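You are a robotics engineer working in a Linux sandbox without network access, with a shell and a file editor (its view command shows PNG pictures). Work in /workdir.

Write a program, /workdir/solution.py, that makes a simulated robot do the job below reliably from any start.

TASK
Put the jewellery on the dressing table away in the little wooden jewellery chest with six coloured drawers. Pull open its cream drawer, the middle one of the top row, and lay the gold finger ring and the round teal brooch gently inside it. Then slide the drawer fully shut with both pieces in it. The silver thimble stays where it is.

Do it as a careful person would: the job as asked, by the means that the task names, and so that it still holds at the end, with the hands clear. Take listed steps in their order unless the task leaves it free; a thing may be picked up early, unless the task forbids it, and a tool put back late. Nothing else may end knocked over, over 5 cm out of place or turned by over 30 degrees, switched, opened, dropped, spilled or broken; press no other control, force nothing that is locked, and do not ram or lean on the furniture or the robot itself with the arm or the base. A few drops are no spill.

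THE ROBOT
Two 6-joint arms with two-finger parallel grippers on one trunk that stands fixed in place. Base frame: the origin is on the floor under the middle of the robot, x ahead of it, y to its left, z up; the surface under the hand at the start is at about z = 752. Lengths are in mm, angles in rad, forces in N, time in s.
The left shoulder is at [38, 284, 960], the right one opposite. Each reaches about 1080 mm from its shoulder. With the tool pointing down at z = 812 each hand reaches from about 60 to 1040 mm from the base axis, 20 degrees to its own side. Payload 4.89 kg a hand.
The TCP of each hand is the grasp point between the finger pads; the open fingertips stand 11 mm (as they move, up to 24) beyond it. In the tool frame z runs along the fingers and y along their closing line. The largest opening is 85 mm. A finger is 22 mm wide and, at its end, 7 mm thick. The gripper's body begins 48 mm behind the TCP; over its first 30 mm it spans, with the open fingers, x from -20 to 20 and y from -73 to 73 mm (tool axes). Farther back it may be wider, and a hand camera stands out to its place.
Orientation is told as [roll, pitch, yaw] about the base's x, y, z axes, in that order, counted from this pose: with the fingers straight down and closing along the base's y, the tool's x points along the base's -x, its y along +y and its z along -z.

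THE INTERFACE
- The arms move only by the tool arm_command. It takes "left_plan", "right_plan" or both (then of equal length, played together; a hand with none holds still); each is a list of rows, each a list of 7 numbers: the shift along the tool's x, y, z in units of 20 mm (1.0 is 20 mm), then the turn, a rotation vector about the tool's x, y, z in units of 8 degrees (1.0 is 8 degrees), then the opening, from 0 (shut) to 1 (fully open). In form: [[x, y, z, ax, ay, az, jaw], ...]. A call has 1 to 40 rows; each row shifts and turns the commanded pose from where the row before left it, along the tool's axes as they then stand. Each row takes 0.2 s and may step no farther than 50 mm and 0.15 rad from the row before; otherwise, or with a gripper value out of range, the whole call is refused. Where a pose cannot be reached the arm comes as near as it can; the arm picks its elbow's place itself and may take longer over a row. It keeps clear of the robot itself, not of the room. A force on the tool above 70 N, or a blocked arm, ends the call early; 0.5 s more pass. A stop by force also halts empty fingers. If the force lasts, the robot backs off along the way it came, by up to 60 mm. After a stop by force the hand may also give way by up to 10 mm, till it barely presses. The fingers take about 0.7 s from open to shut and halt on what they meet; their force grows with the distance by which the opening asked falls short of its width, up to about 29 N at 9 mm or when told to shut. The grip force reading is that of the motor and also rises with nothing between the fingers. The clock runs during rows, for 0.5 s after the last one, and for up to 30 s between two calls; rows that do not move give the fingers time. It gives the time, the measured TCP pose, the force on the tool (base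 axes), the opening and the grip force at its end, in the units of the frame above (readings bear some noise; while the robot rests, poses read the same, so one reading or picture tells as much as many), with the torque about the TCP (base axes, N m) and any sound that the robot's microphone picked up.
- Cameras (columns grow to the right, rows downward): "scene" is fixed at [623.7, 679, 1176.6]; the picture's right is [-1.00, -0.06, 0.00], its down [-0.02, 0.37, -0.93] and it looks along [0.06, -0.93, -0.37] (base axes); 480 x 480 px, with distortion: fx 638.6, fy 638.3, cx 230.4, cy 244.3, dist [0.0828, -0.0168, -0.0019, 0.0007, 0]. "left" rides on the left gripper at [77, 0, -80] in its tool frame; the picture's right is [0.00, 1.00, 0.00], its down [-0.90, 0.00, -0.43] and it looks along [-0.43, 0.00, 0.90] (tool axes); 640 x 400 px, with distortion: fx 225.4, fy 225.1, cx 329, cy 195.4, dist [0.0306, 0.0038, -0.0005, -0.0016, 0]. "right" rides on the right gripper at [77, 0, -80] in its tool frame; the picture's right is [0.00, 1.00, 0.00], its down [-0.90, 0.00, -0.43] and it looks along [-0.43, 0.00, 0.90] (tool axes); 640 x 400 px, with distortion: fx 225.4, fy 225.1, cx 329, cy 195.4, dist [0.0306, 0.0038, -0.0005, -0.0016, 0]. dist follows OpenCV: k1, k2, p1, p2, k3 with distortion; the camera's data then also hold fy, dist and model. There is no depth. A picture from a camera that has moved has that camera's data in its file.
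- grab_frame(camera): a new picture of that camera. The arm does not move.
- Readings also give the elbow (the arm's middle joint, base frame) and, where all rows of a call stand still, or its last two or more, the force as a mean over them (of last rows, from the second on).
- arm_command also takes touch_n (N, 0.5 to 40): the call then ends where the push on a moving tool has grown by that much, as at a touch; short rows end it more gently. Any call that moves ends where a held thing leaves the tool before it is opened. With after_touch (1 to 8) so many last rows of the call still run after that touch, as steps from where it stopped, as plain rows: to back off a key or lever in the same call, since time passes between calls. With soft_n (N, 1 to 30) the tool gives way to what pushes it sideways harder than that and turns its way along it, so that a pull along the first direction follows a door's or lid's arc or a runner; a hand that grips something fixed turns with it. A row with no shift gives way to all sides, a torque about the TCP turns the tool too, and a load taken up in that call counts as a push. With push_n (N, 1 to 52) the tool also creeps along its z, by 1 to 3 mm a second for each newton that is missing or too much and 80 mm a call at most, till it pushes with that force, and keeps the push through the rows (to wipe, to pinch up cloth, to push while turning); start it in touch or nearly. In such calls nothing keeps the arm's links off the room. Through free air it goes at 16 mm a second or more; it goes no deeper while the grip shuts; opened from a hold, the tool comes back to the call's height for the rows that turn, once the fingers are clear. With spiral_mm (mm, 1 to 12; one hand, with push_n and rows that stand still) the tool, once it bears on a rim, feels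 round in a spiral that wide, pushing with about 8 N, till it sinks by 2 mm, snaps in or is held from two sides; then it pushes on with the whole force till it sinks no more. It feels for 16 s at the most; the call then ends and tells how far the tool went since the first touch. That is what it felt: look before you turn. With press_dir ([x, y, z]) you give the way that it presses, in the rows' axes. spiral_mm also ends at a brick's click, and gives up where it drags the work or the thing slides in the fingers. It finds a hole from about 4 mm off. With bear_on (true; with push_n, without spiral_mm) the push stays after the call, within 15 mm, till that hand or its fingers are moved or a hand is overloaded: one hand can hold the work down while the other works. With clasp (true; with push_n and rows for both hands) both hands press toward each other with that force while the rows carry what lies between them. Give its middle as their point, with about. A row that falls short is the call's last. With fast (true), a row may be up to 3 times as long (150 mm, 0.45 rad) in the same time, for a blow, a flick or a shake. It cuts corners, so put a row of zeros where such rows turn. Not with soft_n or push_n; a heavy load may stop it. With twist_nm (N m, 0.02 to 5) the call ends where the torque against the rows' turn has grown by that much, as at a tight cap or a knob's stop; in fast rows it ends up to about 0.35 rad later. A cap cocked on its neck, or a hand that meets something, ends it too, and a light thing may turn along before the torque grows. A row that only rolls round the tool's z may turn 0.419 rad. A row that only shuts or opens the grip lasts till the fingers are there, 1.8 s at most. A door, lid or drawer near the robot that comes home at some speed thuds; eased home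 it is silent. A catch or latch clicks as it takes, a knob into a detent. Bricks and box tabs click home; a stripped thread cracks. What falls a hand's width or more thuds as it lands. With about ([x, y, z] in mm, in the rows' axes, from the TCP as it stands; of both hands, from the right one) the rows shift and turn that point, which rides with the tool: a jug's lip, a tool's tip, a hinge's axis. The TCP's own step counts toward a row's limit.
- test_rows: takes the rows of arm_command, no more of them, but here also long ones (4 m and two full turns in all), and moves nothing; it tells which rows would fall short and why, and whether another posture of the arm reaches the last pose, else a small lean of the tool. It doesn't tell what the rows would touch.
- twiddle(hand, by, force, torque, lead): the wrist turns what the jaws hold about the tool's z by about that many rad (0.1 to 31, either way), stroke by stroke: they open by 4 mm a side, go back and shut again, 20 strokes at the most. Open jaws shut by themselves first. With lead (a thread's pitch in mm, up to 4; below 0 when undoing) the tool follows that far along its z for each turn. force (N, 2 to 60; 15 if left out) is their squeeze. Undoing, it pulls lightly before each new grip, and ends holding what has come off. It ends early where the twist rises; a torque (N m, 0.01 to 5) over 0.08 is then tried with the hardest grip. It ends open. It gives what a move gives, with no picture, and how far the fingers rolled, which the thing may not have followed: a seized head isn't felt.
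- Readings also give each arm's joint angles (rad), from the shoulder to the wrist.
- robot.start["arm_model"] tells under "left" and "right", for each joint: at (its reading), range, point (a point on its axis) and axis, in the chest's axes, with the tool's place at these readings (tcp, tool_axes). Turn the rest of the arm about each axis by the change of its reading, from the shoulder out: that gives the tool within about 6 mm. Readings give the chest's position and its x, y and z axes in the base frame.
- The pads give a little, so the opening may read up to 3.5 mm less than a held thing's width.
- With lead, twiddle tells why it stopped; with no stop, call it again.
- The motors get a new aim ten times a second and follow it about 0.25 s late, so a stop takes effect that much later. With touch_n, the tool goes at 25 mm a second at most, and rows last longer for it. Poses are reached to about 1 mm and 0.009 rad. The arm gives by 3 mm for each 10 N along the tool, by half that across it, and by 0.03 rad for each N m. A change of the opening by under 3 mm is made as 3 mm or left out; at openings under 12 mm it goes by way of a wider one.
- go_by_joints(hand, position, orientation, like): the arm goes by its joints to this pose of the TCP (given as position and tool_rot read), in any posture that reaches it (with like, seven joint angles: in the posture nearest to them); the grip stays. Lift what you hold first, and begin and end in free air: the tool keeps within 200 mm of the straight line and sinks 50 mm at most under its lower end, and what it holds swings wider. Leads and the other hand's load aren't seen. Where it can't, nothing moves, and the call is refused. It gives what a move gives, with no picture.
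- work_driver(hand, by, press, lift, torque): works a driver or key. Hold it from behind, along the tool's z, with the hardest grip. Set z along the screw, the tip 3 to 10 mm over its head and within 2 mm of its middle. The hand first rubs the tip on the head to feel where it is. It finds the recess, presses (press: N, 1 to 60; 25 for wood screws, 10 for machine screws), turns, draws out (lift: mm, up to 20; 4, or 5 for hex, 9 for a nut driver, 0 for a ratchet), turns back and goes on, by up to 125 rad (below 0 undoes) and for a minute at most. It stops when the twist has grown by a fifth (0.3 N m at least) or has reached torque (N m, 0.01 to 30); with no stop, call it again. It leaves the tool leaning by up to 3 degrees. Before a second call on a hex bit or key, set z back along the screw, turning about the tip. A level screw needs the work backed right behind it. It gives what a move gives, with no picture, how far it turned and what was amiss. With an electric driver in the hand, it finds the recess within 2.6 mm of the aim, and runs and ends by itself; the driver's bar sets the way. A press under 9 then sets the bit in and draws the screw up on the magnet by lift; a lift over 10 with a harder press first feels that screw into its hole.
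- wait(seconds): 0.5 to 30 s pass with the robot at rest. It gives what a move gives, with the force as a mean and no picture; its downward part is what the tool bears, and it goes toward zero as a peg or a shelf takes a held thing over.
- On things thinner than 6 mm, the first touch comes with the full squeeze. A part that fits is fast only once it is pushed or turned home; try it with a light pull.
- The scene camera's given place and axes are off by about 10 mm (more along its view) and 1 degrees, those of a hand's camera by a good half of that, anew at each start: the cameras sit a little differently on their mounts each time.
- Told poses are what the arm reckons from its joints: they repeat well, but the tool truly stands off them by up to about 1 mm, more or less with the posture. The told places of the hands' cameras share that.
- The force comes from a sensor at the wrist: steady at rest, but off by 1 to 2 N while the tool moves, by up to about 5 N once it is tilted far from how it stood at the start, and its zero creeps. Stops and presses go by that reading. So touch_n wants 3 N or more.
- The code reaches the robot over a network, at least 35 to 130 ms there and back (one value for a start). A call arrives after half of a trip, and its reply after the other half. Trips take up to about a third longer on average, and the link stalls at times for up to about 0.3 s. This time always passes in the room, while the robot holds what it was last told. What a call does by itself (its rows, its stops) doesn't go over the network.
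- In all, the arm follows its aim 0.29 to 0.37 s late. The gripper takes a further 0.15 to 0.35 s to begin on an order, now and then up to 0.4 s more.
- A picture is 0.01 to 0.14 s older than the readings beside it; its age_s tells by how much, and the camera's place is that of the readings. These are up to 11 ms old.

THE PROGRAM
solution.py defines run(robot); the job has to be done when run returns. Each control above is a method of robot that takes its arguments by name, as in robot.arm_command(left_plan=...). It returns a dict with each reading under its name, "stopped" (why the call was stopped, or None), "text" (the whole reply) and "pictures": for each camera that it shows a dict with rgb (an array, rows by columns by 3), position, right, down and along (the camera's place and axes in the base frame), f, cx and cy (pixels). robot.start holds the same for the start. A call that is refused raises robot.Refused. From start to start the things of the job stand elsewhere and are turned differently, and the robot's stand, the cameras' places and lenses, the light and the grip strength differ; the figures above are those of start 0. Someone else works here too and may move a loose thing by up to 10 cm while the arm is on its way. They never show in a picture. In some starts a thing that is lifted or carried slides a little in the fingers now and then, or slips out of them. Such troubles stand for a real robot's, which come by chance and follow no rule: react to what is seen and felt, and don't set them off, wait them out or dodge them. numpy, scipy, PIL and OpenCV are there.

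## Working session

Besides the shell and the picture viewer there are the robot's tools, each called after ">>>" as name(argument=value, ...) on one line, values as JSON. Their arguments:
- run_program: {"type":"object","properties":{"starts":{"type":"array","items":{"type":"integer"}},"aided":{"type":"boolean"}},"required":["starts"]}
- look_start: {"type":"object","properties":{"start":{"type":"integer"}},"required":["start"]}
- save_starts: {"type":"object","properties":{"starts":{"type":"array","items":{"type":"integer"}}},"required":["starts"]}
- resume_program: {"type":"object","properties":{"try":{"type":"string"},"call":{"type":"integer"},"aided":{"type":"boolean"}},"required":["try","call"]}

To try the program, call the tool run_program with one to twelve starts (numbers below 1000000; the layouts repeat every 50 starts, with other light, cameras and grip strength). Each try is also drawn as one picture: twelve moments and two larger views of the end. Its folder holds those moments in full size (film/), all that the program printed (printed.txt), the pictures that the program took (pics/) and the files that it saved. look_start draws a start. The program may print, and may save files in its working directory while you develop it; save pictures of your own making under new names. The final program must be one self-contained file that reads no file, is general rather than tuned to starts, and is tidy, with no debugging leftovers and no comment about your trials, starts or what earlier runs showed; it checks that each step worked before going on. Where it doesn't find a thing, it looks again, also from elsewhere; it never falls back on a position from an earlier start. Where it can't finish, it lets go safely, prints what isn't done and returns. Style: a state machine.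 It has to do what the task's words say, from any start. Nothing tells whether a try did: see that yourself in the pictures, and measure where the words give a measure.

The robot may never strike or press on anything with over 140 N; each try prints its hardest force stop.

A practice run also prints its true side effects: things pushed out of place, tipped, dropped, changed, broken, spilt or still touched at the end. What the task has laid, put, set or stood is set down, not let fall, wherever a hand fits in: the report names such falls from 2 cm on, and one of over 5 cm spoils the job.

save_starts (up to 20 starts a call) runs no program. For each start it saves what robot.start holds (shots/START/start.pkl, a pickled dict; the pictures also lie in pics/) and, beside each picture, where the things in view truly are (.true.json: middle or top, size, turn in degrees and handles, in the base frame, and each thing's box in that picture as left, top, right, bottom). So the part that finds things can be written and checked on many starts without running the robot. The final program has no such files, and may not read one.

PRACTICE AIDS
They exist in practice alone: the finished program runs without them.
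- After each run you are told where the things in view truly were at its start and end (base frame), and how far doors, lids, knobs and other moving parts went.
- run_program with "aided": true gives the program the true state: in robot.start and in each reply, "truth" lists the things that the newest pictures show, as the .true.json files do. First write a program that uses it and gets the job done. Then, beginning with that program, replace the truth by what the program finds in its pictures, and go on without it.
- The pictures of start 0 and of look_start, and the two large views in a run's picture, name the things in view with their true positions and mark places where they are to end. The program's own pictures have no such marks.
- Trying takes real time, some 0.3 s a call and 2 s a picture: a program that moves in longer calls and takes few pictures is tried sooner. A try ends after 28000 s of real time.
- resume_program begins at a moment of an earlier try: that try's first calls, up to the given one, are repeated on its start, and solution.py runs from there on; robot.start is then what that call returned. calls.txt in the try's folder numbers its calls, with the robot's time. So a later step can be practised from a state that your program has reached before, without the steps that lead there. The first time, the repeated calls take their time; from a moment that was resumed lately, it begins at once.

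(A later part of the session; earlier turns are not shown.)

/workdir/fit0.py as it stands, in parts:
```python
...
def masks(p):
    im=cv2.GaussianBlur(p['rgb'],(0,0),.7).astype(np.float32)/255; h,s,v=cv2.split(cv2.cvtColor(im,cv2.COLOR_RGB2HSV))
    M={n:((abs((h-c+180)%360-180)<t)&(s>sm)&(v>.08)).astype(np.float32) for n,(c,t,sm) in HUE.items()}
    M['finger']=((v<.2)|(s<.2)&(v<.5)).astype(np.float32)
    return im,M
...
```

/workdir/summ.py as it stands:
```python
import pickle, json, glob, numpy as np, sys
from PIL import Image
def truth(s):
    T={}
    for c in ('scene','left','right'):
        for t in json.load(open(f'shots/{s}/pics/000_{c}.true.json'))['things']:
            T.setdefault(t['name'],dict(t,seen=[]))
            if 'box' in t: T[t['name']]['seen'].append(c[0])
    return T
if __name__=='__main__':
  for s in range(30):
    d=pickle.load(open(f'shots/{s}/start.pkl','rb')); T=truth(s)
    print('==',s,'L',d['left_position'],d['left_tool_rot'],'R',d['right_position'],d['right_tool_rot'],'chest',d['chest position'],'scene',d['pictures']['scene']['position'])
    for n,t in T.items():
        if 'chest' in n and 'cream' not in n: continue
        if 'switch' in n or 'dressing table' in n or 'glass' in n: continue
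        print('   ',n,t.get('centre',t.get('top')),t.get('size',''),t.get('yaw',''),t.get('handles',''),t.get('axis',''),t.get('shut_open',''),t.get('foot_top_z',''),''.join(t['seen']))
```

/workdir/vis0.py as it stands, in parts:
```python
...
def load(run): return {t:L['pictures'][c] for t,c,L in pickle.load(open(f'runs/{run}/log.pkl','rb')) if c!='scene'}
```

View /workdir/m3.png

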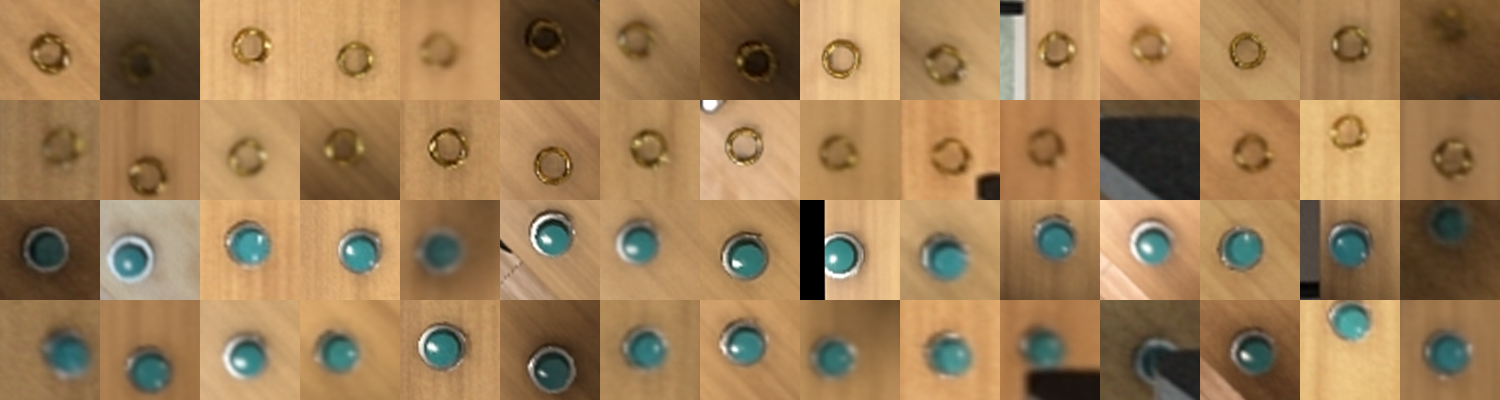

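```bash
cd /workdir
mkdir -p parts; cat > parts/1_head.py <<'E'
"""Put the ring and the brooch away in the cream drawer of the jewellery chest.

Lengths are in mm and angles in rad. A tool pose is [x, y, z, yaw, tilt] in the base frame; with a
positive tilt the fingers point ahead of the hand. The chest's own frame has its origin on the table
under the middle of the shut drawer fronts, a pointing into the chest, b to the left and z up.
"""
import itertools
from collections import Counter, namedtuple

import cv2
import numpy as np
from scipy.ndimage import map_coordinates
from scipy.optimize import least_squares
from scipy.spatial.transform import Rotation

TABLE_Z = 752.0

# The chest, in its own frame.
FRONT_HALF = np.array([3.0, 38.0, 26.3])
FRONTS = {"teal": (85, 96), "pink": (-85, 96), "yellow": (85, 34), "blue": (0, 34), "green": (-85, 34)}
CARCASS = ((7, -130, 0), (148, 130, 130))
KNOB_Z, KNOB_LENGTH, KNOB_WIDTH = 96.0, 22.0, 14.0
DRAWER_FLOOR, DRAWER_RIM, DRAWER_INNER = 72.0, 109.0, 34.0
PULL = 98.0

# Hue, its tolerance (degrees) and the least saturation of each paint.
PAINTS = {"teal": (183, 17, 0.33), "pink": (347, 19, 0.16), "yellow": (47, 8, 0.62),
          "blue": (221, 19, 0.30), "green": (112, 36, 0.22)}

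Piece = namedtuple("Piece", "width height")
PIECES = {"ring": Piece(20.0, 4.0), "brooch": Piece(28.0, 10.0)}

# The gripper and its camera, in the tool frame.
FULL_OPEN = 85.0
PAD_HALF = 11.0
TOOL_DOWN = np.diag([-1.0, 1.0, -1.0])
CAMERA_AT = np.array([77.0, 0.0, -80.0])
CAMERA_AXES = np.array([[0.0, 1.0, 0.0], [-0.903, 0.0, -0.4297], [-0.4297, 0.0, 0.903]])

UP = np.array([0.0, 0.0, 1.0])


class CannotFinish(Exception):
    """The job cannot be carried on safely."""


# ---------------------------------------------------------------- geometry

def grid(*axes):
    """All combinations of the given values, one to a row."""
    return np.stack(np.meshgrid(*axes, indexing="ij"), -1).reshape(-1, len(axes)).astype(float)


def unit(v):
    return v / np.linalg.norm(v, axis=-1, keepdims=True)


def tool_axes(pose):
    """The tool's axes, as the columns of a matrix, for one pose or for many."""
    pose = np.asarray(pose, float)
    angles = np.stack([-pose[..., 4], pose[..., 3]], -1)
    return Rotation.from_euler("yz", angles).as_matrix() @ TOOL_DOWN


def tip_length(width):
    """How far the fingertips stand beyond the TCP at this opening."""
    return np.sqrt(57.5 ** 2 - (width / 2 - 5.5) ** 2) - 33.3


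def pose_with(point, in_tool, yaw, tilt):
    """The pose that puts a point of the tool at a point of the base frame."""
    pose = np.r_[point, yaw, tilt]
    pose[:3] -= tool_axes(pose) @ in_tool
    return pose


def shifted(pose, by):
    return pose + np.r_[by, 0.0, 0.0]


class Frame:
    """A level frame: an origin and a yaw."""

    def __init__(self, x, y, z, yaw):
        self.values = np.array([x, y, z, yaw], float)
        self.origin, self.yaw = self.values[:3], yaw
        self.axes = Rotation.from_rotvec(UP * yaw).as_matrix()

    def base(self, local):
        return self.origin + np.asarray(local, float) @ self.axes.T

    def local(self, base):
        return (np.asarray(base, float) - self.origin) @ self.axes

    def pose(self, a, b, z, yaw=0.0, tilt=0.0):
        return np.r_[self.base([a, b, z]), self.yaw + yaw, tilt]


def chest_boxes(drawer_out):
    """The chest with its knobs and the pulled-out drawer, as (low corner, high corner) boxes."""
    knob, (thick, wide, high) = KNOB_WIDTH / 2, FRONT_HALF
    boxes = [CARCASS, ((0, -125, 5), (7, 125, KNOB_Z + high)),
             ((-drawer_out, -wide, KNOB_Z - high), (2 * thick - drawer_out, wide, KNOB_Z + high)),
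             ((-drawer_out, -wide, KNOB_Z - high), (7, wide, DRAWER_RIM))]
    for a, b, z in [(0, b, z) for b, z in FRONTS.values()] + [(-drawer_out, 0, KNOB_Z)]:
        boxes.append(((a - KNOB_LENGTH, b - knob, z - knob), (a, b + knob, z + knob)))
    return np.array(boxes, float)


E
cat > parts/2_chest.py <<'E'
# ---------------------------------------------------------------- seeing the chest

class View:
    """One picture with its camera. A mount is the camera's shift and turn from its told place."""

    def __init__(self, picture, mount=(0.0,) * 6, opening=FULL_OPEN):
        self.picture, self.mount, self.opening = picture, np.asarray(mount), opening
        self.position = np.asarray(picture["position"], float)
        self.axes = np.array([picture["right"], picture["down"], picture["along"]], float)
        self.focal = np.array([picture["f"], picture.get("fy", picture["f"])])
        self.centre = np.array([picture["cx"], picture["cy"]])
        self.dist = np.asarray(picture.get("dist", np.zeros(5)), float)
        self.rgb = cv2.GaussianBlur(np.asarray(picture["rgb"], np.float32) / 255, (0, 0), 0.7)
        hue, saturation, value = cv2.split(cv2.cvtColor(self.rgb, cv2.COLOR_RGB2HSV))
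        self.masks = {name: ((abs((hue - mean + 180) % 360 - 180) < spread) & (saturation > least)
                             & (value > 0.08)).astype(np.float32)
                      for name, (mean, spread, least) in PAINTS.items()}
        self.masks["finger"] = ((value < 0.2) | (saturation < 0.2) & (value < 0.5)).astype(np.float32)

    def from_tool(self, points):
        """Base coordinates of points of the tool that carries this camera."""
        return self.position + (np.asarray(points) - CAMERA_AT) @ CAMERA_AXES.T @ self.axes

    def eye(self):
        return self.position + self.mount[:3] @ self.axes

    def project(self, points, mount=None):
        mount = self.mount if mount is None else mount
        q = ((points - self.position) @ self.axes.T - mount[:3]) @ Rotation.from_rotvec(mount[3:]).as_matrix()
        depth = np.maximum(q[..., 2], 1.0)
        x, y = np.clip(q[..., 0] / depth, -3, 3), np.clip(q[..., 1] / depth, -3, 3)
        k1, k2, p1, p2, k3 = self.dist
        r = np.minimum(x * x + y * y, 4.0)
        gain = 1 + r * (k1 + r * (k2 + r * k3))
        return self.centre + self.focal * np.stack([x * gain + 2 * p1 * x * y + p2 * (r + 2 * x * x),
                                                    y * gain + 2 * p2 * x * y + p1 * (r + 2 * y * y)], -1)

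    def at_height(self, pixel, z):
        """Where a pixel's ray meets a level plane, or None."""
        flat = cv2.undistortPoints(((pixel - self.centre) / self.focal).reshape(1, 1, 2), np.eye(3), self.dist)
        ray = Rotation.from_rotvec(self.mount[3:]).apply(np.r_[flat.ravel(), 1.0]) @ self.axes
        reach = (z - self.eye()[2]) / ray[2] if ray[2] < 0 else np.inf
        return self.eye() + reach * ray if 0 < reach < 2500 else None


def sample(image, pixels, outside=0.0):
    return map_coordinates(image, [pixels[..., 1], pixels[..., 0]], order=1, cval=outside)


def front_centre(name):
    return np.array([FRONT_HALF[0], *FRONTS[name]], float)


def pattern_scores(view, frames):
    """For each row of [x, y, z, yaw]: about how many coloured fronts the picture shows in place."""
    inside = grid([0], np.linspace(-0.85, 0.85, 6), [-0.75, -0.4, 0.75])
    around = np.r_[grid([0], [-1.25, 1.25], [-0.6, 0, 0.6]), grid([0], [-0.6, 0, 0.6], [-1.4, 1.5])]
    cos, sin = np.cos(frames[:, 3:]), np.sin(frames[:, 3:])
    total = np.zeros(len(frames))
    for name, (b, z) in FRONTS.items():
        for spots, weight in ((inside, 1.0), (around, -1.0)):
            local = spots * FRONT_HALF + [0, b, z]
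            points = frames[:, None, :3] + np.stack([-sin * local[:, 1], cos * local[:, 1], 0 * cos + local[:, 2]], -1)
            total += weight * sample(view.masks[name], view.project(points)).mean(1)
    to_eye = unit(view.eye() - frames[:, :3] - UP * 65)
    facing = -(to_eye[:, 0] * cos[:, 0] + to_eye[:, 1] * sin[:, 0])
    return total * np.clip(facing / 0.3, 0, 1)


def spot_chest(view):
    """The chest's rough frame from its pattern of colours, and a score (5 at best)."""
    guesses = []
    for name, (b, z) in FRONTS.items():
        _, _, stats, centres = cv2.connectedComponentsWithStats(view.masks[name].astype(np.uint8))
        for i in 1 + np.argsort(-stats[1:, cv2.CC_STAT_AREA])[:4]:
            point = view.at_height(centres[i], TABLE_Z + z)
            if point is not None and stats[i, cv2.CC_STAT_AREA] >= 30:
                guesses += [[point[0] + b * np.sin(yaw), point[1] - b * np.cos(yaw), TABLE_Z, yaw]
                            for yaw in np.radians(np.arange(-120, 121, 5))]
    if not guesses:
        return None, 0.0
    guesses = np.array(guesses)
    steps = grid(*[[-1, 0, 1]] * 4) * [1, 1, 0.4, 0.005]
    best, best_score = None, 0.0
    for guess in guesses[np.argsort(-pattern_scores(view, guesses))[:6]]:
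        for size in (12, 12, 12, 8, 8, 8, 4, 4, 4, 2, 2):
            tries = guess + size * steps
            scores = pattern_scores(view, tries) - 0.1 * ((tries[:, 2] - TABLE_Z) / 10) ** 2
            guess = tries[scores.argmax()]
        if scores.max() > best_score:
            best, best_score = Frame(*guess), scores.max()
    return best, best_score


def box_outline(eye, centre, half, count=7):
    """Points on the outline of a box as seen from the eye, and the direction of the edge at each."""
    side = (eye - centre) / half
    points, directions = [], []
    for axis in range(3):
        i, j = [k for k in range(3) if k != axis]
        for si, sj in itertools.product((-1, 1), repeat=2):
            if half[axis] > 10 and (side[i] * si > 1) != (side[j] * sj > 1):
                edge = np.zeros((count, 3))
                edge[:, axis], edge[:, i], edge[:, j] = np.linspace(-0.8, 0.8, count), si, sj
                points.append(centre + edge * half)
                directions.append(np.tile(np.eye(3)[axis], (count, 1)))
    return np.concatenate(points), np.concatenate(directions)


def pad_outline():
    """Points on the outline of the open finger pads, the edges' directions, and points within the pads."""
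    half, tip, face = 9.8, 11.3, FULL_OPEN / 2
    rows = []
    for side in (-1, 1):
        within = (0, side * (face + 3), tip - 15)
        rows += [((x, side * face, tip), (1, 0, 0), within) for x in np.linspace(-7, 7, 4)]
        rows += [((-half, side * face, tip - z), (0, 0, 1), within) for z in np.linspace(4, 34, 6)]
        rows += [((half, side * (face + y), tip), (0, 1, 0), within) for y in (2.0, 3.2, 4.5)]
    return np.array(rows, float).transpose(1, 0, 2)


def outward_normals(view, points, directions, within, mount=None):
    pixels = view.project(points, mount)
    normals = unit((view.project(points + directions, mount) - pixels)[..., ::-1] * [1, -1] + 1e-9)
    return pixels, normals * np.sign(((pixels - view.project(within, mount)) * normals).sum(-1, keepdims=True))


def find_edges(view, name, pixels, normals, reach):
    """Where a colour ends along each normal, within so many pixels. Gives the edges and which were found."""
    offsets = np.arange(-reach - 2, reach + 2.01, 0.5)
    lines = pixels[:, None] + offsets[:, None] * normals[:, None]
    end = np.cumsum(sample(view.masks[name], lines) - 0.5, 1).argmax(1)[:, None]
    colours = np.stack([sample(view.rgb[..., c], lines, np.nan) for c in range(3)], -1)
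    slope = np.linalg.norm(np.gradient(colours, axis=1), axis=2)
    found = np.isfinite(slope).all(1) & (end[:, 0] >= 4) & (end[:, 0] < len(offsets) - 4)
    slope, index = np.nan_to_num(slope), np.arange(len(offsets))
    near = slope * (abs(index - end) <= 3)
    peak = near.max(1, keepdims=True)
    weights = np.maximum(slope - peak / 2, 0) * (abs(index - near.argmax(1)[:, None]) <= 3) + 1e-9
    return pixels + normals * (weights @ offsets / weights.sum(1))[:, None], found & (peak[:, 0] > 0.012)


def rough_mount(views):
    """The camera's shift on its mount, from where the dark finger pads stand in the pictures."""
    view = views[0]
    light = np.log(np.max([v.rgb[..., 0] for v in views], 0) + 0.05)
    points, directions, within = pad_outline()
    points = view.from_tool(points)
    _, normals = outward_normals(view, points, view.from_tool(directions + CAMERA_AT) - view.position,
                                 view.from_tool(within), np.zeros(6))
    shifts = grid(np.arange(-18, 18.1), np.arange(-18, 18.1), np.arange(-18, 18.1, 2))
    pixels = view.project(points - (shifts @ view.axes)[:, None], np.zeros(6))
    contrast = np.clip(sample(light, pixels + 1.5 * normals) - sample(light, pixels - 1.5 * normals), -0.3, 0.7)
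    return np.r_[shifts[contrast.mean(1).argmax()], 0.0, 0.0, 0.0]


def fit_chest(views, chest, mount, calibrate=False):
    """Fit the outlines of the coloured fronts; to calibrate, also the finger pads, the mount and the height.

    Gives the chest, the mount and the number of the fronts' edge points that agree with them.
    """
    values = np.r_[chest.values, mount]
    free = np.arange(10) if calibrate else np.array([0, 1, 3])
    prior = np.r_[values[:2], TABLE_Z, values[3], np.zeros(6)][free]
    spread = np.array([15, 15, 1.5, 0.05, 6, 6, 6, 0.01, 0.01, 0.01])[free]
    pads, pad_directions, pad_within = pad_outline()
    agreeing = 0
    for reach in (10, 6, 4, 3):
        frame, edges = Frame(*values[:4]), []
        for view in views:
            outlines = []
            for name in FRONTS:
                points, directions = box_outline(frame.local(view.eye()), front_centre(name), FRONT_HALF)
                outlines.append((name, points, frame.base(points), directions @ frame.axes.T,
                                 frame.base(front_centre(name))))
            if calibrate:
                points = view.from_tool(pads)
                outlines.append(("finger", points, points, view.from_tool(pads + pad_directions) - points,
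                                 view.from_tool(pad_within)))
            for name, points, *outline in outlines:
                pixels, normals = outward_normals(view, *outline, values[4:])
                seen, found = find_edges(view, name, pixels, normals, min(reach, 4) if name == "finger" else reach)
                edges.append((view, name != "finger", points[found], seen[found], normals[found]))

        def misfit(chosen):
            trial = values.copy()
            trial[free] = chosen
            place = Frame(*trial[:4])
            return [((view.project(place.base(points) if on_chest else points, trial[4:]) - seen) * normals).sum(1)
                    for view, on_chest, points, seen, normals in edges]

        values[free] = least_squares(lambda x: np.concatenate([*misfit(x), (x - prior) / spread]), values[free],
                                     loss="soft_l1" if reach > 6 else "cauchy", f_scale=max(0.8, reach / 5),
                                     x_scale=spread, max_nfev=30).x
        agreeing = sum((abs(errors) < 1.5).sum() for errors, edge in zip(misfit(values[free]), edges) if edge[1])
    return Frame(*values[:4]), values[4:], agreeing


def measure_drawer(view, chest):
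    """How far the cream drawer stands out: where the outline of its pale front fits best. Also the contrast."""
    pale = np.log(view.rgb[..., 2] + 0.04)
    hidden = finger_mask(view)
    outs, contrasts = np.arange(-4, PULL + 8, 0.5), []
    for out in outs:
        centre = np.array([FRONT_HALF[0] - out, 0, KNOB_Z])
        points, directions = box_outline(chest.local(view.eye()), centre, FRONT_HALF, 12)
        pixels, normals = outward_normals(view, chest.base(points), directions @ chest.axes.T, chest.base(centre))
        inner, outer = (sample(pale, pixels + side * normals, np.nan) for side in (-1.5, 1.5))
        step = np.nan_to_num(np.tanh(inner - outer)) * (sample(hidden, pixels, 1.0) == 0)
        contrasts.append(step.mean())
    return outs[np.argmax(contrasts)], max(contrasts)


E
cat > parts/3_pieces.py <<'E'
# ---------------------------------------------------------------- seeing the pieces

Sighting = namedtuple("Sighting", "score point")


def fill_hull(mask, pixels):
    cv2.fillConvexPoly(mask, cv2.convexHull(np.clip(pixels, -3000, 3000).round().astype(np.int32)), 1.0)


def finger_mask(view):
    """The part of a hand camera's picture that its own gripper hides."""
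    mask = np.zeros(view.rgb.shape[:2], np.float32)
    face, tip = view.opening / 2, tip_length(view.opening)
    for side in (-1, 1):
        pad = grid([-12, 12], [side * (face - 1), side * (face + 15)], [tip + 1, tip - 40])
        links = np.r_[grid([-15, 15], [side * face, side * (face + 34)], [tip - 42]),
                      grid([-21, 21], [side * 5, side * 75], [-62])]
        for points in (pad, links):
            fill_hull(mask, view.project(view.from_tool(points)))
    fill_hull(mask, view.project(view.from_tool(grid([-22, 22], [-45, 45], [-46, -65]))))
    return mask


def chest_mask(view, chest, drawer_out):
    mask = np.zeros(view.rgb.shape[:2], np.float32)
    for low, high in chest_boxes(drawer_out):
        fill_hull(mask, view.project(chest.base(grid(*zip(low - 2, high + 2)))))
    return mask


def circle_means(image, radii, sectors):
    """The mean of the image over each sector of a circular band round every pixel."""
    size = int(radii[1]) + 1
    y, x = np.mgrid[-size:size + 1, -size:size + 1]
    band = np.clip(np.minimum(np.hypot(x, y) - radii[0], radii[1] - np.hypot(x, y)) + 0.5, 0, 1)
    sector = (np.arctan2(y, x) / (2 * np.pi) * sectors + 0.5) % sectors // 1
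    kernels = [(band * (sector == s)).astype(np.float32) for s in range(sectors)]
    return np.array([cv2.filter2D(image, -1, k / k.sum(), borderType=cv2.BORDER_REPLICATE) for k in kernels])


class TopView:
    """A level patch of a picture, redrawn from straight above with one pixel to the millimetre."""

    def __init__(self, view, frame, a_range, b_range, z, hidden):
        self.frame, self.eye = frame, frame.local(view.eye())
        a, b = np.arange(*a_range, dtype=float), np.arange(*b_range, dtype=float)
        self.corner = np.array([a[0], b[0], z])
        pixels = view.project(frame.base(grid(a, b, [z]))).reshape(len(a), len(b), 2).astype(np.float32)
        self.rgb = cv2.remap(view.rgb, pixels, None, cv2.INTER_LINEAR, borderMode=cv2.BORDER_REPLICATE)
        self.shown = (cv2.remap(1 - hidden, pixels, None, cv2.INTER_NEAREST) > 0).astype(np.float32)
        red, green, blue = cv2.split(np.log(self.rgb + 0.05))
        self.light, self.warmth, self.gold = green, red - blue, 2.5 * green - 1.5 * red - blue
        self.teal = green - red

    def point(self, row, column, height=0.0):
        """The base point under a pixel, for a thing that stands so much higher than the patch."""
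        spot = self.corner + [row, column, 0.0]
        spot[:2] += (self.eye - spot)[:2] * height / (self.eye[2] - spot[2])
        return self.frame.base(spot)

    def best(self, scores, height=0.0):
        scores = scores * (circle_means(self.shown, (0, 11), 1)[0] > 0.85)
        row, column = np.unravel_index(scores.argmax(), scores.shape)
        rows, columns = np.indices(scores.shape)
        weights = np.maximum(scores - 0.7 * scores.max(), 0) * (np.hypot(rows - row, columns - column) < 6) + 1e-12
        return Sighting(float(scores.max()), self.point(np.average(rows, weights=weights),
                                                        np.average(columns, weights=weights), height))

    def on_wood(self, radii):
        """Whether most of a band round each pixel shows bare wood."""
        wood = (self.warmth > 0.12) & (self.teal < 0) & (self.teal > -0.62)
        return circle_means(wood * self.shown, radii, 1)[0] > 0.55

    def ring(self):
        """The best match for a band that is more golden than the wood within and round it."""
        band = circle_means(self.gold, (7, 9.5), 8)
        outer = np.median(circle_means(self.gold, (13.5, 16.5), 8), 0)
        inner = circle_means(self.gold, (0, 3.5), 1)[0]
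        evenly = np.sort(band, 0)[1:5].mean(0)
        return self.best(np.minimum(evenly - outer, 1.5 * (band.mean(0) - inner)) * self.on_wood((14, 20)))

    def brooch(self):
        """The best match for a teal disc with no teal round it."""
        teal = np.clip((self.teal + 0.05) / 0.25, 0, 1) * (self.warmth < 0)
        scores = circle_means(teal, (0, 10), 1)[0] - 2 * circle_means(teal, (15, 19), 1)[0]
        return self.best(scores * self.on_wood((18, 24)), 4.0)

    def small_things(self):
        """Places of small things that are greyer than the wood round them."""
        grey = np.median(circle_means(self.warmth, (22, 27), 8), 0) - circle_means(self.warmth, (0, 5), 1)[0]
        grey *= self.on_wood((22, 27)) * (circle_means(self.shown, (0, 11), 1)[0] > 0.85)
        peaks = (grey > 0.2) & (grey == cv2.dilate(grey, np.ones((31, 31))))
        return [self.point(row, column, 13.0) for row, column in np.argwhere(peaks)]


E
cat > t_coarse.py <<'E'
import time,pickle
for f in ('1_head','2_chest','3_pieces'): exec(open(f'parts/{f}.py').read())
from summ import truth
np.set_printoptions(suppress=True,precision=1,linewidth=150)
def true_chest(s):
    c=truth(s)['trinket chest cream drawer']; a=-unit(np.array(c['axis'])); k=np.array(c['handles'][0])+11*a
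    return Frame(k[0],k[1],752,np.arctan2(a[1],a[0]))
if __name__=='__main__':
  for s in range(30):
    d=pickle.load(open(f'shots/{s}/start.pkl','rb'))['pictures']; T=true_chest(s); o=f'{s:2d}'
    for c in ('scene','left','right'):
        v=View(d[c])
        if c!='scene': v.mount=rough_mount([v])
        f,sc=spot_chest(v)
        o+=' | %s %.1f '%(c[0],sc)+(('%4.0f %4.0f %3.0f %3.0fd'%(*T.local(f.origin),np.degrees(f.yaw-T.yaw))) if f else ' '*18)
        if c!='scene': o+=' m%3d%3d%3d'%tuple(v.mount[:3])
    print(o)
E
time python3 t_coarse.py
```

```text
 0 | s 3.2   -5   16  -6   4d | l 3.0    5    0  -3   4d m -5-10 -6 | r 1.2   10   45   2   4d m  2  0  0
 1 | s 4.9  -22  -11  -4  -2d | l 2.7   13   -1   2   0d m -3  0 -2 | r 0.6   48 -170  -3  41d m -2  4 14
 2 | s 3.7   59   73   1   2d | l 4.2   -1   -1  -2  -1d m  2 -2  0 | r 2.8   -2  -10   2   0d m -2 -2  2
 3 | s 3.5    8   42   1   1d | l 4.4    3    1   0   1d m  4 -5 -4 | r 3.1    2    9  -1   1d m -3 -5-14
 4 | s 4.4    1   13  -8   0d | l 4.2   -2   -0   0   5d m  5 -1  2 | r 1.7   -5    2   5   0d m  2  2  2
 5 | s 4.5   48  -30  -6   2d | l 3.2   11    7  -7  -1d m -5  2 12 | r 0.7   29 -221   0 106d m  1 -1 -8
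 6 | s 3.5    6   -5  -6   3d | l 3.7   -1   -8  -1   1d m  2 -4 10 | r 0.6   20 -250   0 112d m  0  5 -6
 7 | s 4.3  -16    1  -4   1d | l 2.9    9    1   0  -4d m -3  2  6 | r 0.7   64 -237  -0 108d m -2 -2 12
 8 | s 3.5   16   21  -3   0d | l 4.5    4    4  -6   1d m -6 -5  6 | r 2.2    2    6  -1   1d m -2 -4 12
 9 | s 4.8    3   -1  -2  -3d | l 2.1   -4   -6  -7  -3d m  1  6 10 | r 0.6   24 -248   0 107d m -1  0 10
10 | s 3.5   14    3  -2  -1d | l 4.5   -0    2  -2   0d m  0 -6  0 | r 3.7    1    7   1  -2d m  2 -2-12
11 | s 4.8   35   22  -4  -4d | l 2.7   -2   -6  -2   2d m  3  6  6 | r 0.6   31 -205  -3 103d m  0  2 -2
12 | s 3.9  -10   -5  -6   1d | l 3.7    4    0  -4   1d m -3 -2  4 | r 4.1    3    0   0   1d m  0  0 -6
13 | s 4.5    0   -5  -4   1d | l 4.6   -7   -0  -3   0d m  1 -4  8 | r 3.9   -2   -1   4   0d m  3 -4  2
14 | s 4.4    1   -3  -4  -0d | l 2.2   14    3  -2  -3d m  0  0  8 | r 1.2   18   15  -2  -2d m  7 -3-10
15 | s 3.6  -32  -20  -6   1d | l 4.6   -6    3  -2   1d m  2  0  0 | r 3.8   17   14  -5   1d m  4 -4  6
16 | s 2.9   -8   24  -1   5d | l 3.9   -2    2  -2  -3d m  1 -1  6 | r 3.6   13   22  -4   0d m -3  0 10
17 | s 3.5   -8    4  -2  -1d | l 3.0   -1    5   1  -2d m -2  3  4 | r 0.5   59 -199  -2  91d m -6  3  2
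18 | s 4.0   53    3  -1  -1d | l 1.2   -4   -7  -2   0d m -1  6 -2 | r 1.8   12   34  -0   2d m -6  3-10
19 | s 4.5   26    3  -4  -0d | l 4.2   -0    3  -5   0d m -2  1  4 | r 3.3    6   -3  -1  -1d m  2 -2 18
20 | s 3.7   13   -9  -2   6d | l 3.5   -1   -5  -2   3d m -2  4 -2 | r 0.7   51 -205  -2  87d m -5 -6  4
21 | s 4.3  -39   -9  -1   0d | l 4.0    0   -0  -8  -1d m  0 -2  2 | r 3.9   10    8  -2   1d m  0  2  0
22 | s 4.6  -11   -4  -1  -3d | l 3.7   12   -5  -3   0d m -2  0  2 | r 0.6   49 -209   2  85d m  2  1  2
23 | s 3.8   17   51  -2   2d | l 4.3  -11   -3   2   0d m  1 -7  6 | r 2.3    2    4   1   1d m -4  0 -6
24 | s 3.6   -3  -29  -3  -1d | l 2.3   -1   -3  -1   2d m -2  3 -2 | r 0.8    8   23  -2  -7d m  2  1  6
25 | s 4.6    2   -5  -5   1d | l 2.8   18    1  -3  -4d m -6 -2  6 | r 1.1   13   17  -2  -2d m  1  0 -2
26 | s 4.3  -17   -4  -6  -5d | l 2.9    3   -6   4   0d m -3 -3  0 | r 1.7    8   13  -2   2d m -6  0 -2
27 | s 3.7   -9   -9  -5   3d | l 1.5    2   -5   2   3d m -2 -1 -8 | r 0.6   64 -209   0 102d m -3 -1 -2
28 | s 4.5   32   34   2   0d | l 4.0    8    1  -3   2d m -1 -2 -4 | r 2.9    8    0  -3  -2d m  2  2-12
29 | s 3.0   15   14  -3   0d | l 4.1   -7    1  -3   4d m  6 -1  0 | r 3.1   11   12  -2  -2d m  1  0 16
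real	0m20.773s
user	0m19.765s
sys	0m1.013s
```

```bash
cd /workdir; python3 - <<'E'
s=open('parts/1_head.py').read()
i=s.index('def chest_boxes')
s=s[:i]+'''def chest_boxes(drawer_out):
    """The chest as (low corner, high corner) boxes; the last is the tray of the cream drawer."""
    knob, (thick, wide, high) = KNOB_WIDTH / 2, FRONT_HALF
    boxes = [CARCASS]
    for a, b, z in [(0, b, z) for b, z in FRONTS.values()] + [(-drawer_out, 0, KNOB_Z)]:
        boxes.append(((a, b - wide, z - high), (a + 2 * thick, b + wide, z + high)))
        boxes.append(((a - KNOB_LENGTH, b - knob, z - knob), (a, b + knob, z + knob)))
    boxes.append(((-drawer_out, -wide, KNOB_Z - high), (CARCASS[0][0], wide, DRAWER_RIM)))
    return np.array(boxes, float)


'''
s=s.replace('''# Hue, its''','''# What the arms keep out of, with a margin, in the frame of the chest as first found.
KEEP_OUT = np.array([((156, -2000, -800), (600, 2000, 2000)),    # wall
                     ((-415, 205, -800), (600, 2000, 2000)),     # wardrobe
                     ((-10, -530, 0), (160, -285, 268)),         # mirror
                     ((-25, -480, 0), (160, -330, 20)),          # mirror's foot
                     ((60, -278, 0), (160, -192, 105))], float)  # bottle
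TABLE_A, TABLE_B = (-300, 150), (-600, 220)

# Hue, its''').replace("DRAWER_FLOOR, DRAWER_RIM, DRAWER_INNER = 72.0, 109.0, 34.0","DRAWER_FLOOR, DRAWER_RIM = 72.0, 109.0")
open('parts/1_head.py','w').write(s)
E
cat > parts/4_plan.py <<'E'
# ---------------------------------------------------------------- planning

Plan = namedtuple("Plan", "score pose")


def hand_balls(opening):
    """The gripper, its camera and the last joint as rows of x, y, z and radius in the tool frame."""
    tip, face = tip_length(opening), opening / 2
    balls = [(0, 0, -80, 30), (0, 0, -115, 40), (0, 0, -155, 42), (0, 0, -200, 45), (0, 0, -245, 58),
             (-48, 0, -118, 28), (84, 0, -94, 26), (55, 0, -115, 15)]
    for side, flank in itertools.product((-1, 1), repeat=2):
        for up, half, thick in ((6, 11, 13), (14, 11, 14), (22, 11, 14), (30, 11, 14), (38, 12.5, 15),
                                (45, 13.5, 28), (52, 15, 33), (60, 16.5, 36), (70, 18, 40)):
            balls.append((flank * (half - 7), side * min(face + thick - 7, 66), tip - up, 7))
            if up > 40:
                balls.append((flank * (half - 7), side * face, tip - up, 7))
        balls += [(flank * 4, side * 55, -66, 16), (flank * 4, side * 30, -66, 16)]
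    return np.array(balls, float)


def box_gaps(balls, frame, boxes):
    """The least gap between balls (last axis: x, y, z, radius) and boxes, for each pose."""
    points = frame.local(balls[..., :3])[..., None, :]
    outside = np.maximum(boxes[:, 0] - points, points - boxes[:, 1])
    gaps = np.linalg.norm(np.maximum(outside, 0), axis=-1) + np.minimum(outside.max(-1), 0)
    return (gaps.min(-1) - balls[..., 3]).min(-1)


def backed_off(pose, by):
    """The pose drawn back along its fingers."""
    pose = np.array(pose, float)
    pose[..., :3] -= by * tool_axes(pose)[..., 2]
    return pose


def line(start, end, count):
    return start + np.linspace(0, 1, count)[:, None] * (end - start)


class Arm:
    """Where the links of one arm lie for given tool poses."""

    def __init__(self, start, name):
        model = start["arm_model"][name]
        points, axes, tcp = (np.array(model[key], float) for key in ("point", "axis", "tcp"))
        self.name, self.root = name, np.asarray(start["chest position"]) + points[0]
        self.offsets = (points - points[0]) @ axes[1]
        flat = points - self.offsets[:, None] * axes[1]
        self.upper, self.fore = np.linalg.norm(flat[3] - flat[2]), np.linalg.norm(flat[4] - flat[3])
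        self.wrist = abs((tcp - points[5]) @ axes[5])
        self.tool = abs((tcp - points[5]) @ axes[6])

    def balls(self, poses, opening):
        """Balls that cover arm and hand, and how much reach is to spare, for each pose."""
        poses = np.atleast_2d(poses)
        axes = tool_axes(poses)
        knuckle = poses[:, :3] - self.tool * axes[..., 2] - self.root
        heading = (np.arctan2(knuckle[:, 1], knuckle[:, 0])
                   - np.arcsin(np.clip(self.offsets[5] / np.hypot(knuckle[:, 0], knuckle[:, 1]), -1, 1)))
        ahead = np.c_[np.cos(heading), np.sin(heading), 0 * heading]
        across = np.cross(UP, ahead)
        outer = unit(np.cross(axes[..., 2], across))
        wrist = knuckle - self.wrist * outer - self.offsets[5] * across
        span = np.linalg.norm(wrist, axis=1)
        rise = (np.arctan2(wrist[:, 2], (wrist * ahead).sum(1))
                + np.arccos(np.clip((self.upper ** 2 + span ** 2 - self.fore ** 2) / (2 * self.upper * span), -1, 1)))
        elbow = self.upper * (np.cos(rise)[:, None] * ahead + np.sin(rise)[:, None] * UP)
        side = across * np.sign(self.offsets[5])
        links = [(knuckle - back * outer, 50) for back in (50, 100, 125)]
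        links += [(wrist + out * side, 50) for out in (-15, 40, 90)]
        links += [(elbow + part * (wrist - elbow) + 7 * side, 48) for part in np.linspace(0.12, 0.88, 7)]
        links += [(elbow + out * side, 65) for out in (10, 75, 140)]
        links += [(part * elbow + 138 * side, 60) for part in (0.5, 0.75)]
        hand = hand_balls(opening)
        centres = np.concatenate([self.root + np.stack([centre for centre, _ in links], 1),
                                  poses[:, None, :3] + hand[:, :3] @ axes.transpose(0, 2, 1)], 1)
        radii = np.broadcast_to(np.r_[[radius for _, radius in links], hand[:, 3]], centres.shape[:2])
        return np.dstack([centres, radii]), self.upper + self.fore - 4.0 - span


class Planner:
    """Chooses poses and ways for one arm that are within reach and clear of the things round about."""

    def __init__(self, arm, room):
        self.arm, self.room = arm, room

    def gaps(self, poses, opening, *obstacles):
        """The clearance of each pose from the room and the (frame, boxes) given; below 0 out of reach."""
        balls, spare = self.arm.balls(poses, opening)
        gaps = np.min([box_gaps(balls, *obstacle) for obstacle in ((self.room, KEEP_OUT), *obstacles)], 0)
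        return np.where(spare < 0, np.minimum(gaps, spare), gaps)

    def approach_gaps(self, poses, opening, length, *obstacles):
        """The least clearance on the way in along the fingers."""
        return np.min([self.gaps(backed_off(poses, by), opening, *obstacles)
                       for by in np.array([0, 0.1, 0.25, 0.45, 0.7, 1]) * length], 0)

    def viewpoint(self, pose):
        """The pose, tilted no more than it takes to reach it."""
        poses = pose + np.radians(np.arange(0, 41, 4))[:, None] * [0, 0, 0, 0, 1]
        spare = self.arm.balls(poses, FULL_OPEN)[1]
        return poses[np.argmax(np.minimum(spare, 8))]

    def knob(self, chest, drawer_out):
        """A grip on the cream knob, with a tilt at which the arm can slide the drawer all the way."""
        tilts, pad = np.radians(np.arange(18, 46, 3)), [0, 0, tip_length(KNOB_WIDTH) - 9]

        def grips(out):
            return np.array([pose_with(chest.base([-out - 17, 0, KNOB_Z]), pad, chest.yaw, tilt) for tilt in tilts])

        gaps = np.min([self.approach_gaps(grips(out), KNOB_OPENING, 70) for out in (-10, PULL)], 0)
        scores = np.minimum(gaps, 30) - 10 * tilts
        return Plan(gaps[scores.argmax()], grips(drawer_out)[scores.argmax()])

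    def grasp(self, point, piece, *obstacles):
        """The best way to take a piece with the fingertips down on what it lies on."""
        opening = piece.width + GRASP_PLAY
        angles = np.radians(grid(np.arange(-90, 91, 15), [0, 6, 12, 18, 24, -6, -12]))
        poses = []
        for yaw, tilt in angles:
            corner = [PAD_HALF * np.sign(tilt), 0, tip_length(opening)]
            behind = np.sign(tilt) * np.interp(abs(tilt), np.radians([6, 12, 24]), [9, 4.5, 2])
            heading = self.room.yaw + yaw
            poses.append(pose_with(point - behind * np.array([np.cos(heading), np.sin(heading), 0]),
                                   corner, heading, tilt))
        gaps = self.approach_gaps(np.array(poses), opening, ENTRY, *obstacles)
        scores = np.minimum(gaps, 16) - 25 * abs(angles[:, 1]) - 1.5 * abs(angles[:, 0]) - 100 * (gaps < LEAST_GAP)
        return Plan(gaps[scores.argmax()], poses[scores.argmax()])

    def drawer_spots(self, chest, drawer_out, piece, held_at, held_tilt):
        """Depths along the open drawer at which a piece can be laid, with the least tilted pose for each."""
        cases = grid(np.arange(24 - drawer_out, 0, 2), np.radians(np.arange(0, 35, 2)))
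        poses = np.array([resting_pose(chest.base([a, 0, DRAWER_FLOOR]), chest.yaw, tilt, piece, held_at, held_tilt)
                          for a, tilt in cases])
        gaps = self.approach_gaps(poses, piece.width + RELEASE_PLAY, DRAWER_ENTRY,
                                  (chest, chest_boxes(drawer_out)[:-1]))
        costs = abs(cases[:, 1] - max(held_tilt, 0) / 2) + 100 * (gaps < LEAST_GAP)
        best = [min(np.flatnonzero(cases[:, 0] == a), key=costs.__getitem__) for a in np.unique(cases[:, 0])]
        return {cases[i, 0]: poses[i] for i in best if gaps[i] >= LEAST_GAP}

    def route(self, start, goal, opening, *obstacles):
        """Waypoints to the goal: straight if that is clear, otherwise over the top."""
        def raised(pose, height):
            return backed_off(pose, max(self.room.origin[2] + height - pose[2], 0) / np.cos(pose[4]))

        wanted = min(12.0, self.gaps([start, goal], opening, *obstacles).min() - 1)
        hub = self.viewpoint(self.room.pose(-170, -130, 290))
        ways = [[goal]]
        for height in (80, 175, 215):
            ways += [[raised(start, height), goal], [raised(goal, height), goal],
                     [raised(start, height), raised(goal, height), goal]]
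        ways += [[hub, goal], [raised(start, 175), hub, raised(goal, 175), goal]]
        best = Plan(-np.inf, None)
        for way in ways:
            poses = np.concatenate([line(p, q, 16) for p, q in zip([start] + way, way)])
            gap = self.gaps(poses, opening, *obstacles).min()
            if gap >= wanted:
                return way
            best = max(best, Plan(gap, way), key=lambda plan: plan.score)
        if best.score < min(wanted, 0) - 5:
            raise CannotFinish("there is no clear way for the arm")
        return best.pose

    def parking(self, start, other_balls):
        """A pose, a straight move away, in which this arm is out of the other one's way."""
        cases = grid([310, 370, 430], np.radians(np.arange(-60, 61, 12)), [1090, 1190, 1290])
        poses = [start] + [np.r_[self.arm.root[:2] + r * np.array([np.cos(a), np.sin(a)]), z, start[3], 0]
                           for r, a, z in cases]
        now, scores = self.gaps(start, FULL_OPEN)[0], []
        for pose in poses:
            balls = self.arm.balls(pose, FULL_OPEN)[0][0]
            apart = (np.linalg.norm(balls[:, None, :3] - other_balls[:, :3], axis=2)
                     - balls[:, None, 3] - other_balls[:, 3]).min()
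            way = self.gaps(line(start, pose, 12), FULL_OPEN).min()
            scores.append(min(apart, 90) + 5 * min(way - min(now, 30), 0) + min(pose[0] - 260, 0)
                          - 0.03 * np.linalg.norm(pose[:3] - start[:3]))
        return poses[int(np.argmax(scores))]


def resting_pose(point, yaw, tilt, piece, held_at, held_tilt):
    """The pose at which a held piece, or else a fingertip, just meets a level surface over the point."""
    pose = pose_with(point, held_at, yaw, tilt)
    corners = pose[:3] + grid([-PAD_HALF, PAD_HALF], [0], [tip_length(piece.width)]) @ tool_axes(pose).T
    return shifted(pose, UP * max(point[2] - corners[:, 2].min(), piece.width / 2 * abs(np.sin(tilt - held_tilt))))


E
python3 - <<'E'
s=open('/workdir/parts/1_head.py').read()
s=s.replace('''UP = np''','''# Openings beyond a thing's width, and distances for the ways in and out.
KNOB_OPENING, GRASP_PLAY, RELEASE_PLAY = 40.0, 16.0, 6.0
HOVER, ENTRY, DRAWER_ENTRY = 45.0, 150.0, 80.0
LEAST_GAP = 4.0
SPACING = 32.0

UP = np''')
open('/workdir/parts/1_head.py','w').write(s)
E
cat > t_plan.py <<'E'
from t_coarse import *
exec(open('parts/4_plan.py').read())
import sys
d=pickle.load(open('shots/23/start.pkl','rb')); A=Arm(d,'right')
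b,sp=A.balls(np.array([650.2,119.8,857.1,0,.7]),14); print('elbow',b[0,13],'told 291 -217 1254',sp)
for s in range(30):
    d=pickle.load(open(f'shots/{s}/start.pkl','rb')); C=true_chest(s); T=truth(s); o=f'{s:2d} {np.degrees(C.yaw):3.0f}'
    for n in ('left','right'):
        P=Planner(Arm(d,n),C); k=P.knob(C,0); pc=PIECES['ring']; t0=time.time()
        sp=P.drawer_spots(C,PULL,pc,np.array([0,0,24.5]),0); 
        o+=' | %s knob %4.0f t%2.0f'%(n[0],k.score,np.degrees(k.pose[4]))
        if sp:
            a0=min(sp); a1=min(sp,key=lambda a:abs(a-a0-SPACING)); o+=' %3.0f/%2.0f %3.0f/%2.0f'%(a0,np.degrees(sp[a0][4]),a1,np.degrees(sp[a1][4]))
            for nm,key in (('ring','finger ring'),('brooch','brooch')):
                p=np.array(T[key]['centre']); p[2]=752
                g=P.grasp(p,PIECES[nm],(C,chest_boxes(PULL))); o+=' %3.0f(%3.0f,%3.0f)'%(g.score,np.degrees(g.pose[3]-C.yaw),np.degrees(g.pose[4]))
        else: o+=' '*40
    print(o)
print(time.time()-t0)
E
python3 t_plan.py
```

```text
elbow [ 288.8 -214.7 1253.6   65. ] told 291 -217 1254 [216.8]
 0 -45 | l knob   73 t18 -72/ 0 -40/ 0  17(  0, 12)  37(  0,  0) | r knob   40 t18 -72/ 0 -40/ 4  17(  0, 12)   8(  0, 24)
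 1 -45 | l knob   70 t18 -72/ 0 -40/ 0  15( 60, 24) 134(  0,  0) | r knob   58 t18 -72/ 0 -40/ 0  14( 30, 24)  42(  0,  0)
 2  -0 | l knob  -47 t36                                         | r knob   91 t18 -72/ 0 -40/ 0  54(  0,  0)  26(  0,  0)
 3  -0 | l knob  -32 t30                                         | r knob   85 t18 -72/ 0 -40/ 0  22(-45,  0)  94(  0,  0)
 4  -0 | l knob  -17 t45                                         | r knob   91 t18 -66/ 6 -34/12  29(  0,  0)  23(-45,  0)
 5 -45 | l knob   74 t18 -72/ 0 -40/ 0  25(  0,  0) 134(  0,  0) | r knob   35 t24 -56/18 -24/22  16(-45, 24)  53(  0,  0)
 6 -45 | l knob   89 t18 -72/ 0 -40/ 0  45(  0,  0)  17(-45,  6) | r knob  -46 t36                                        
 7 -45 | l knob   70 t18 -72/ 0 -40/ 0 -15( 75, 18)  23(  0,  6) | r knob   64 t18 -72/ 0 -40/ 0 -19( 75, 12) -19(  0, 24)
 8  -0 | l knob  -24 t21                                         | r knob   83 t18 -72/ 0 -40/ 0 114(  0,  0) 144(  0,  0)
 9 -45 | l knob   78 t18 -66/ 6 -34/12  60(  0,  0)  76(  0,  0) | r knob  -42 t45                                        
10  -0 | l knob  -32 t30                                         | r knob   85 t18 -72/ 0 -40/ 0 115(  0,  0)  18(  0,  6)
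11 -45 | l knob   74 t18 -68/ 4 -36/10  60(  0,  0) 134(  0,  0) | r knob  -18 t45                                        
12 -45 | l knob  -10 t45                                         | r knob   97 t18 -72/ 0 -40/ 0  19(  0, 24)  20( 60,  6)
13  -0 | l knob  -45 t21                                         | r knob   83 t18 -72/ 0 -40/ 0  16(-15,  6)  24(  0,  0)
14 -45 | l knob   62 t18 -72/ 0 -40/ 4  18( 30,  6)  22(  0, 24) | r knob   55 t18 -72/ 0 -40/ 0  14( 15, 18)  22(  0, 24)
15  -0 | l knob   -6 t42                                         | r knob  112 t30 -58/16 -26/24 124(  0,  0)  45(  0,  0)
16  -0 | l knob  -26 t21                                         | r knob   83 t18 -72/ 0 -40/ 0  47(  0,  0)  75(  0,  0)
17 -45 | l knob   73 t18 -72/ 0 -40/ 0  18( 30,  6)  53(  0,  0) | r knob   40 t18 -72/ 0 -40/ 4   6(  0, 24)  18(  0, 12)
18 -45 | l knob   77 t18 -66/ 6 -34/12 114(  0,  0)  24(  0,  0) | r knob  -38 t45                                        
19  -0 | l knob  -33 t39                                         | r knob   89 t18 -72/ 0 -40/ 0  44(  0,  0) 119(  0,  0)
20 -45 | l knob   74 t18 -72/ 0 -40/ 0  14(  0,  6)  24(  0,  0) | r knob   41 t18 -72/ 0 -40/ 4 -17(  0, 24)  20(-45, 24)
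21  -0 | l knob  -12 t45                                         | r knob  116 t30 -58/16 -26/24  84(  0,  0)  18(  0,  0)
22 -45 | l knob   74 t18 -72/ 0 -40/ 0  74(  0,  0)  16(-15,  0) | r knob   40 t18 -72/ 0 -40/ 4  19(  0,  6)  11(-45, 24)
23  -0 | l knob  -40 t45                                         | r knob   93 t18 -72/ 0 -40/ 0  62(  0,  0)  17(-30,  0)
24  -0 | l knob  -29 t45                                         | r knob  104 t21 -64/ 8 -32/14 106(  0,  0)  68(  0,  0)
25  -0 | l knob  -42 t45                                         | r knob  127 t27 -60/14 -28/22  22(  0,  0)  47(  0,  0)
26 -45 | l knob   74 t18 -72/ 0 -40/ 0  21( 60,  0)  45(  0,  0) | r knob   37 t27 -50/22 -18/26  11(-45, 18)  23(  0, 24)
27 -45 | l knob   77 t18 -72/ 0 -40/ 6  22(  0,  0) 118(  0,  0) | r knob  -14 t45                                        
28  -0 | l knob  -17 t45                                         | r knob   91 t18 -66/ 6 -34/12  18(-30,  0)  93(  0,  0)
29  -0 | l knob  -16 t45                                         | r knob   96 t21 -64/ 8 -32/12  48(  0,  0)  22(  0,  0)
0.8173038959503174
```

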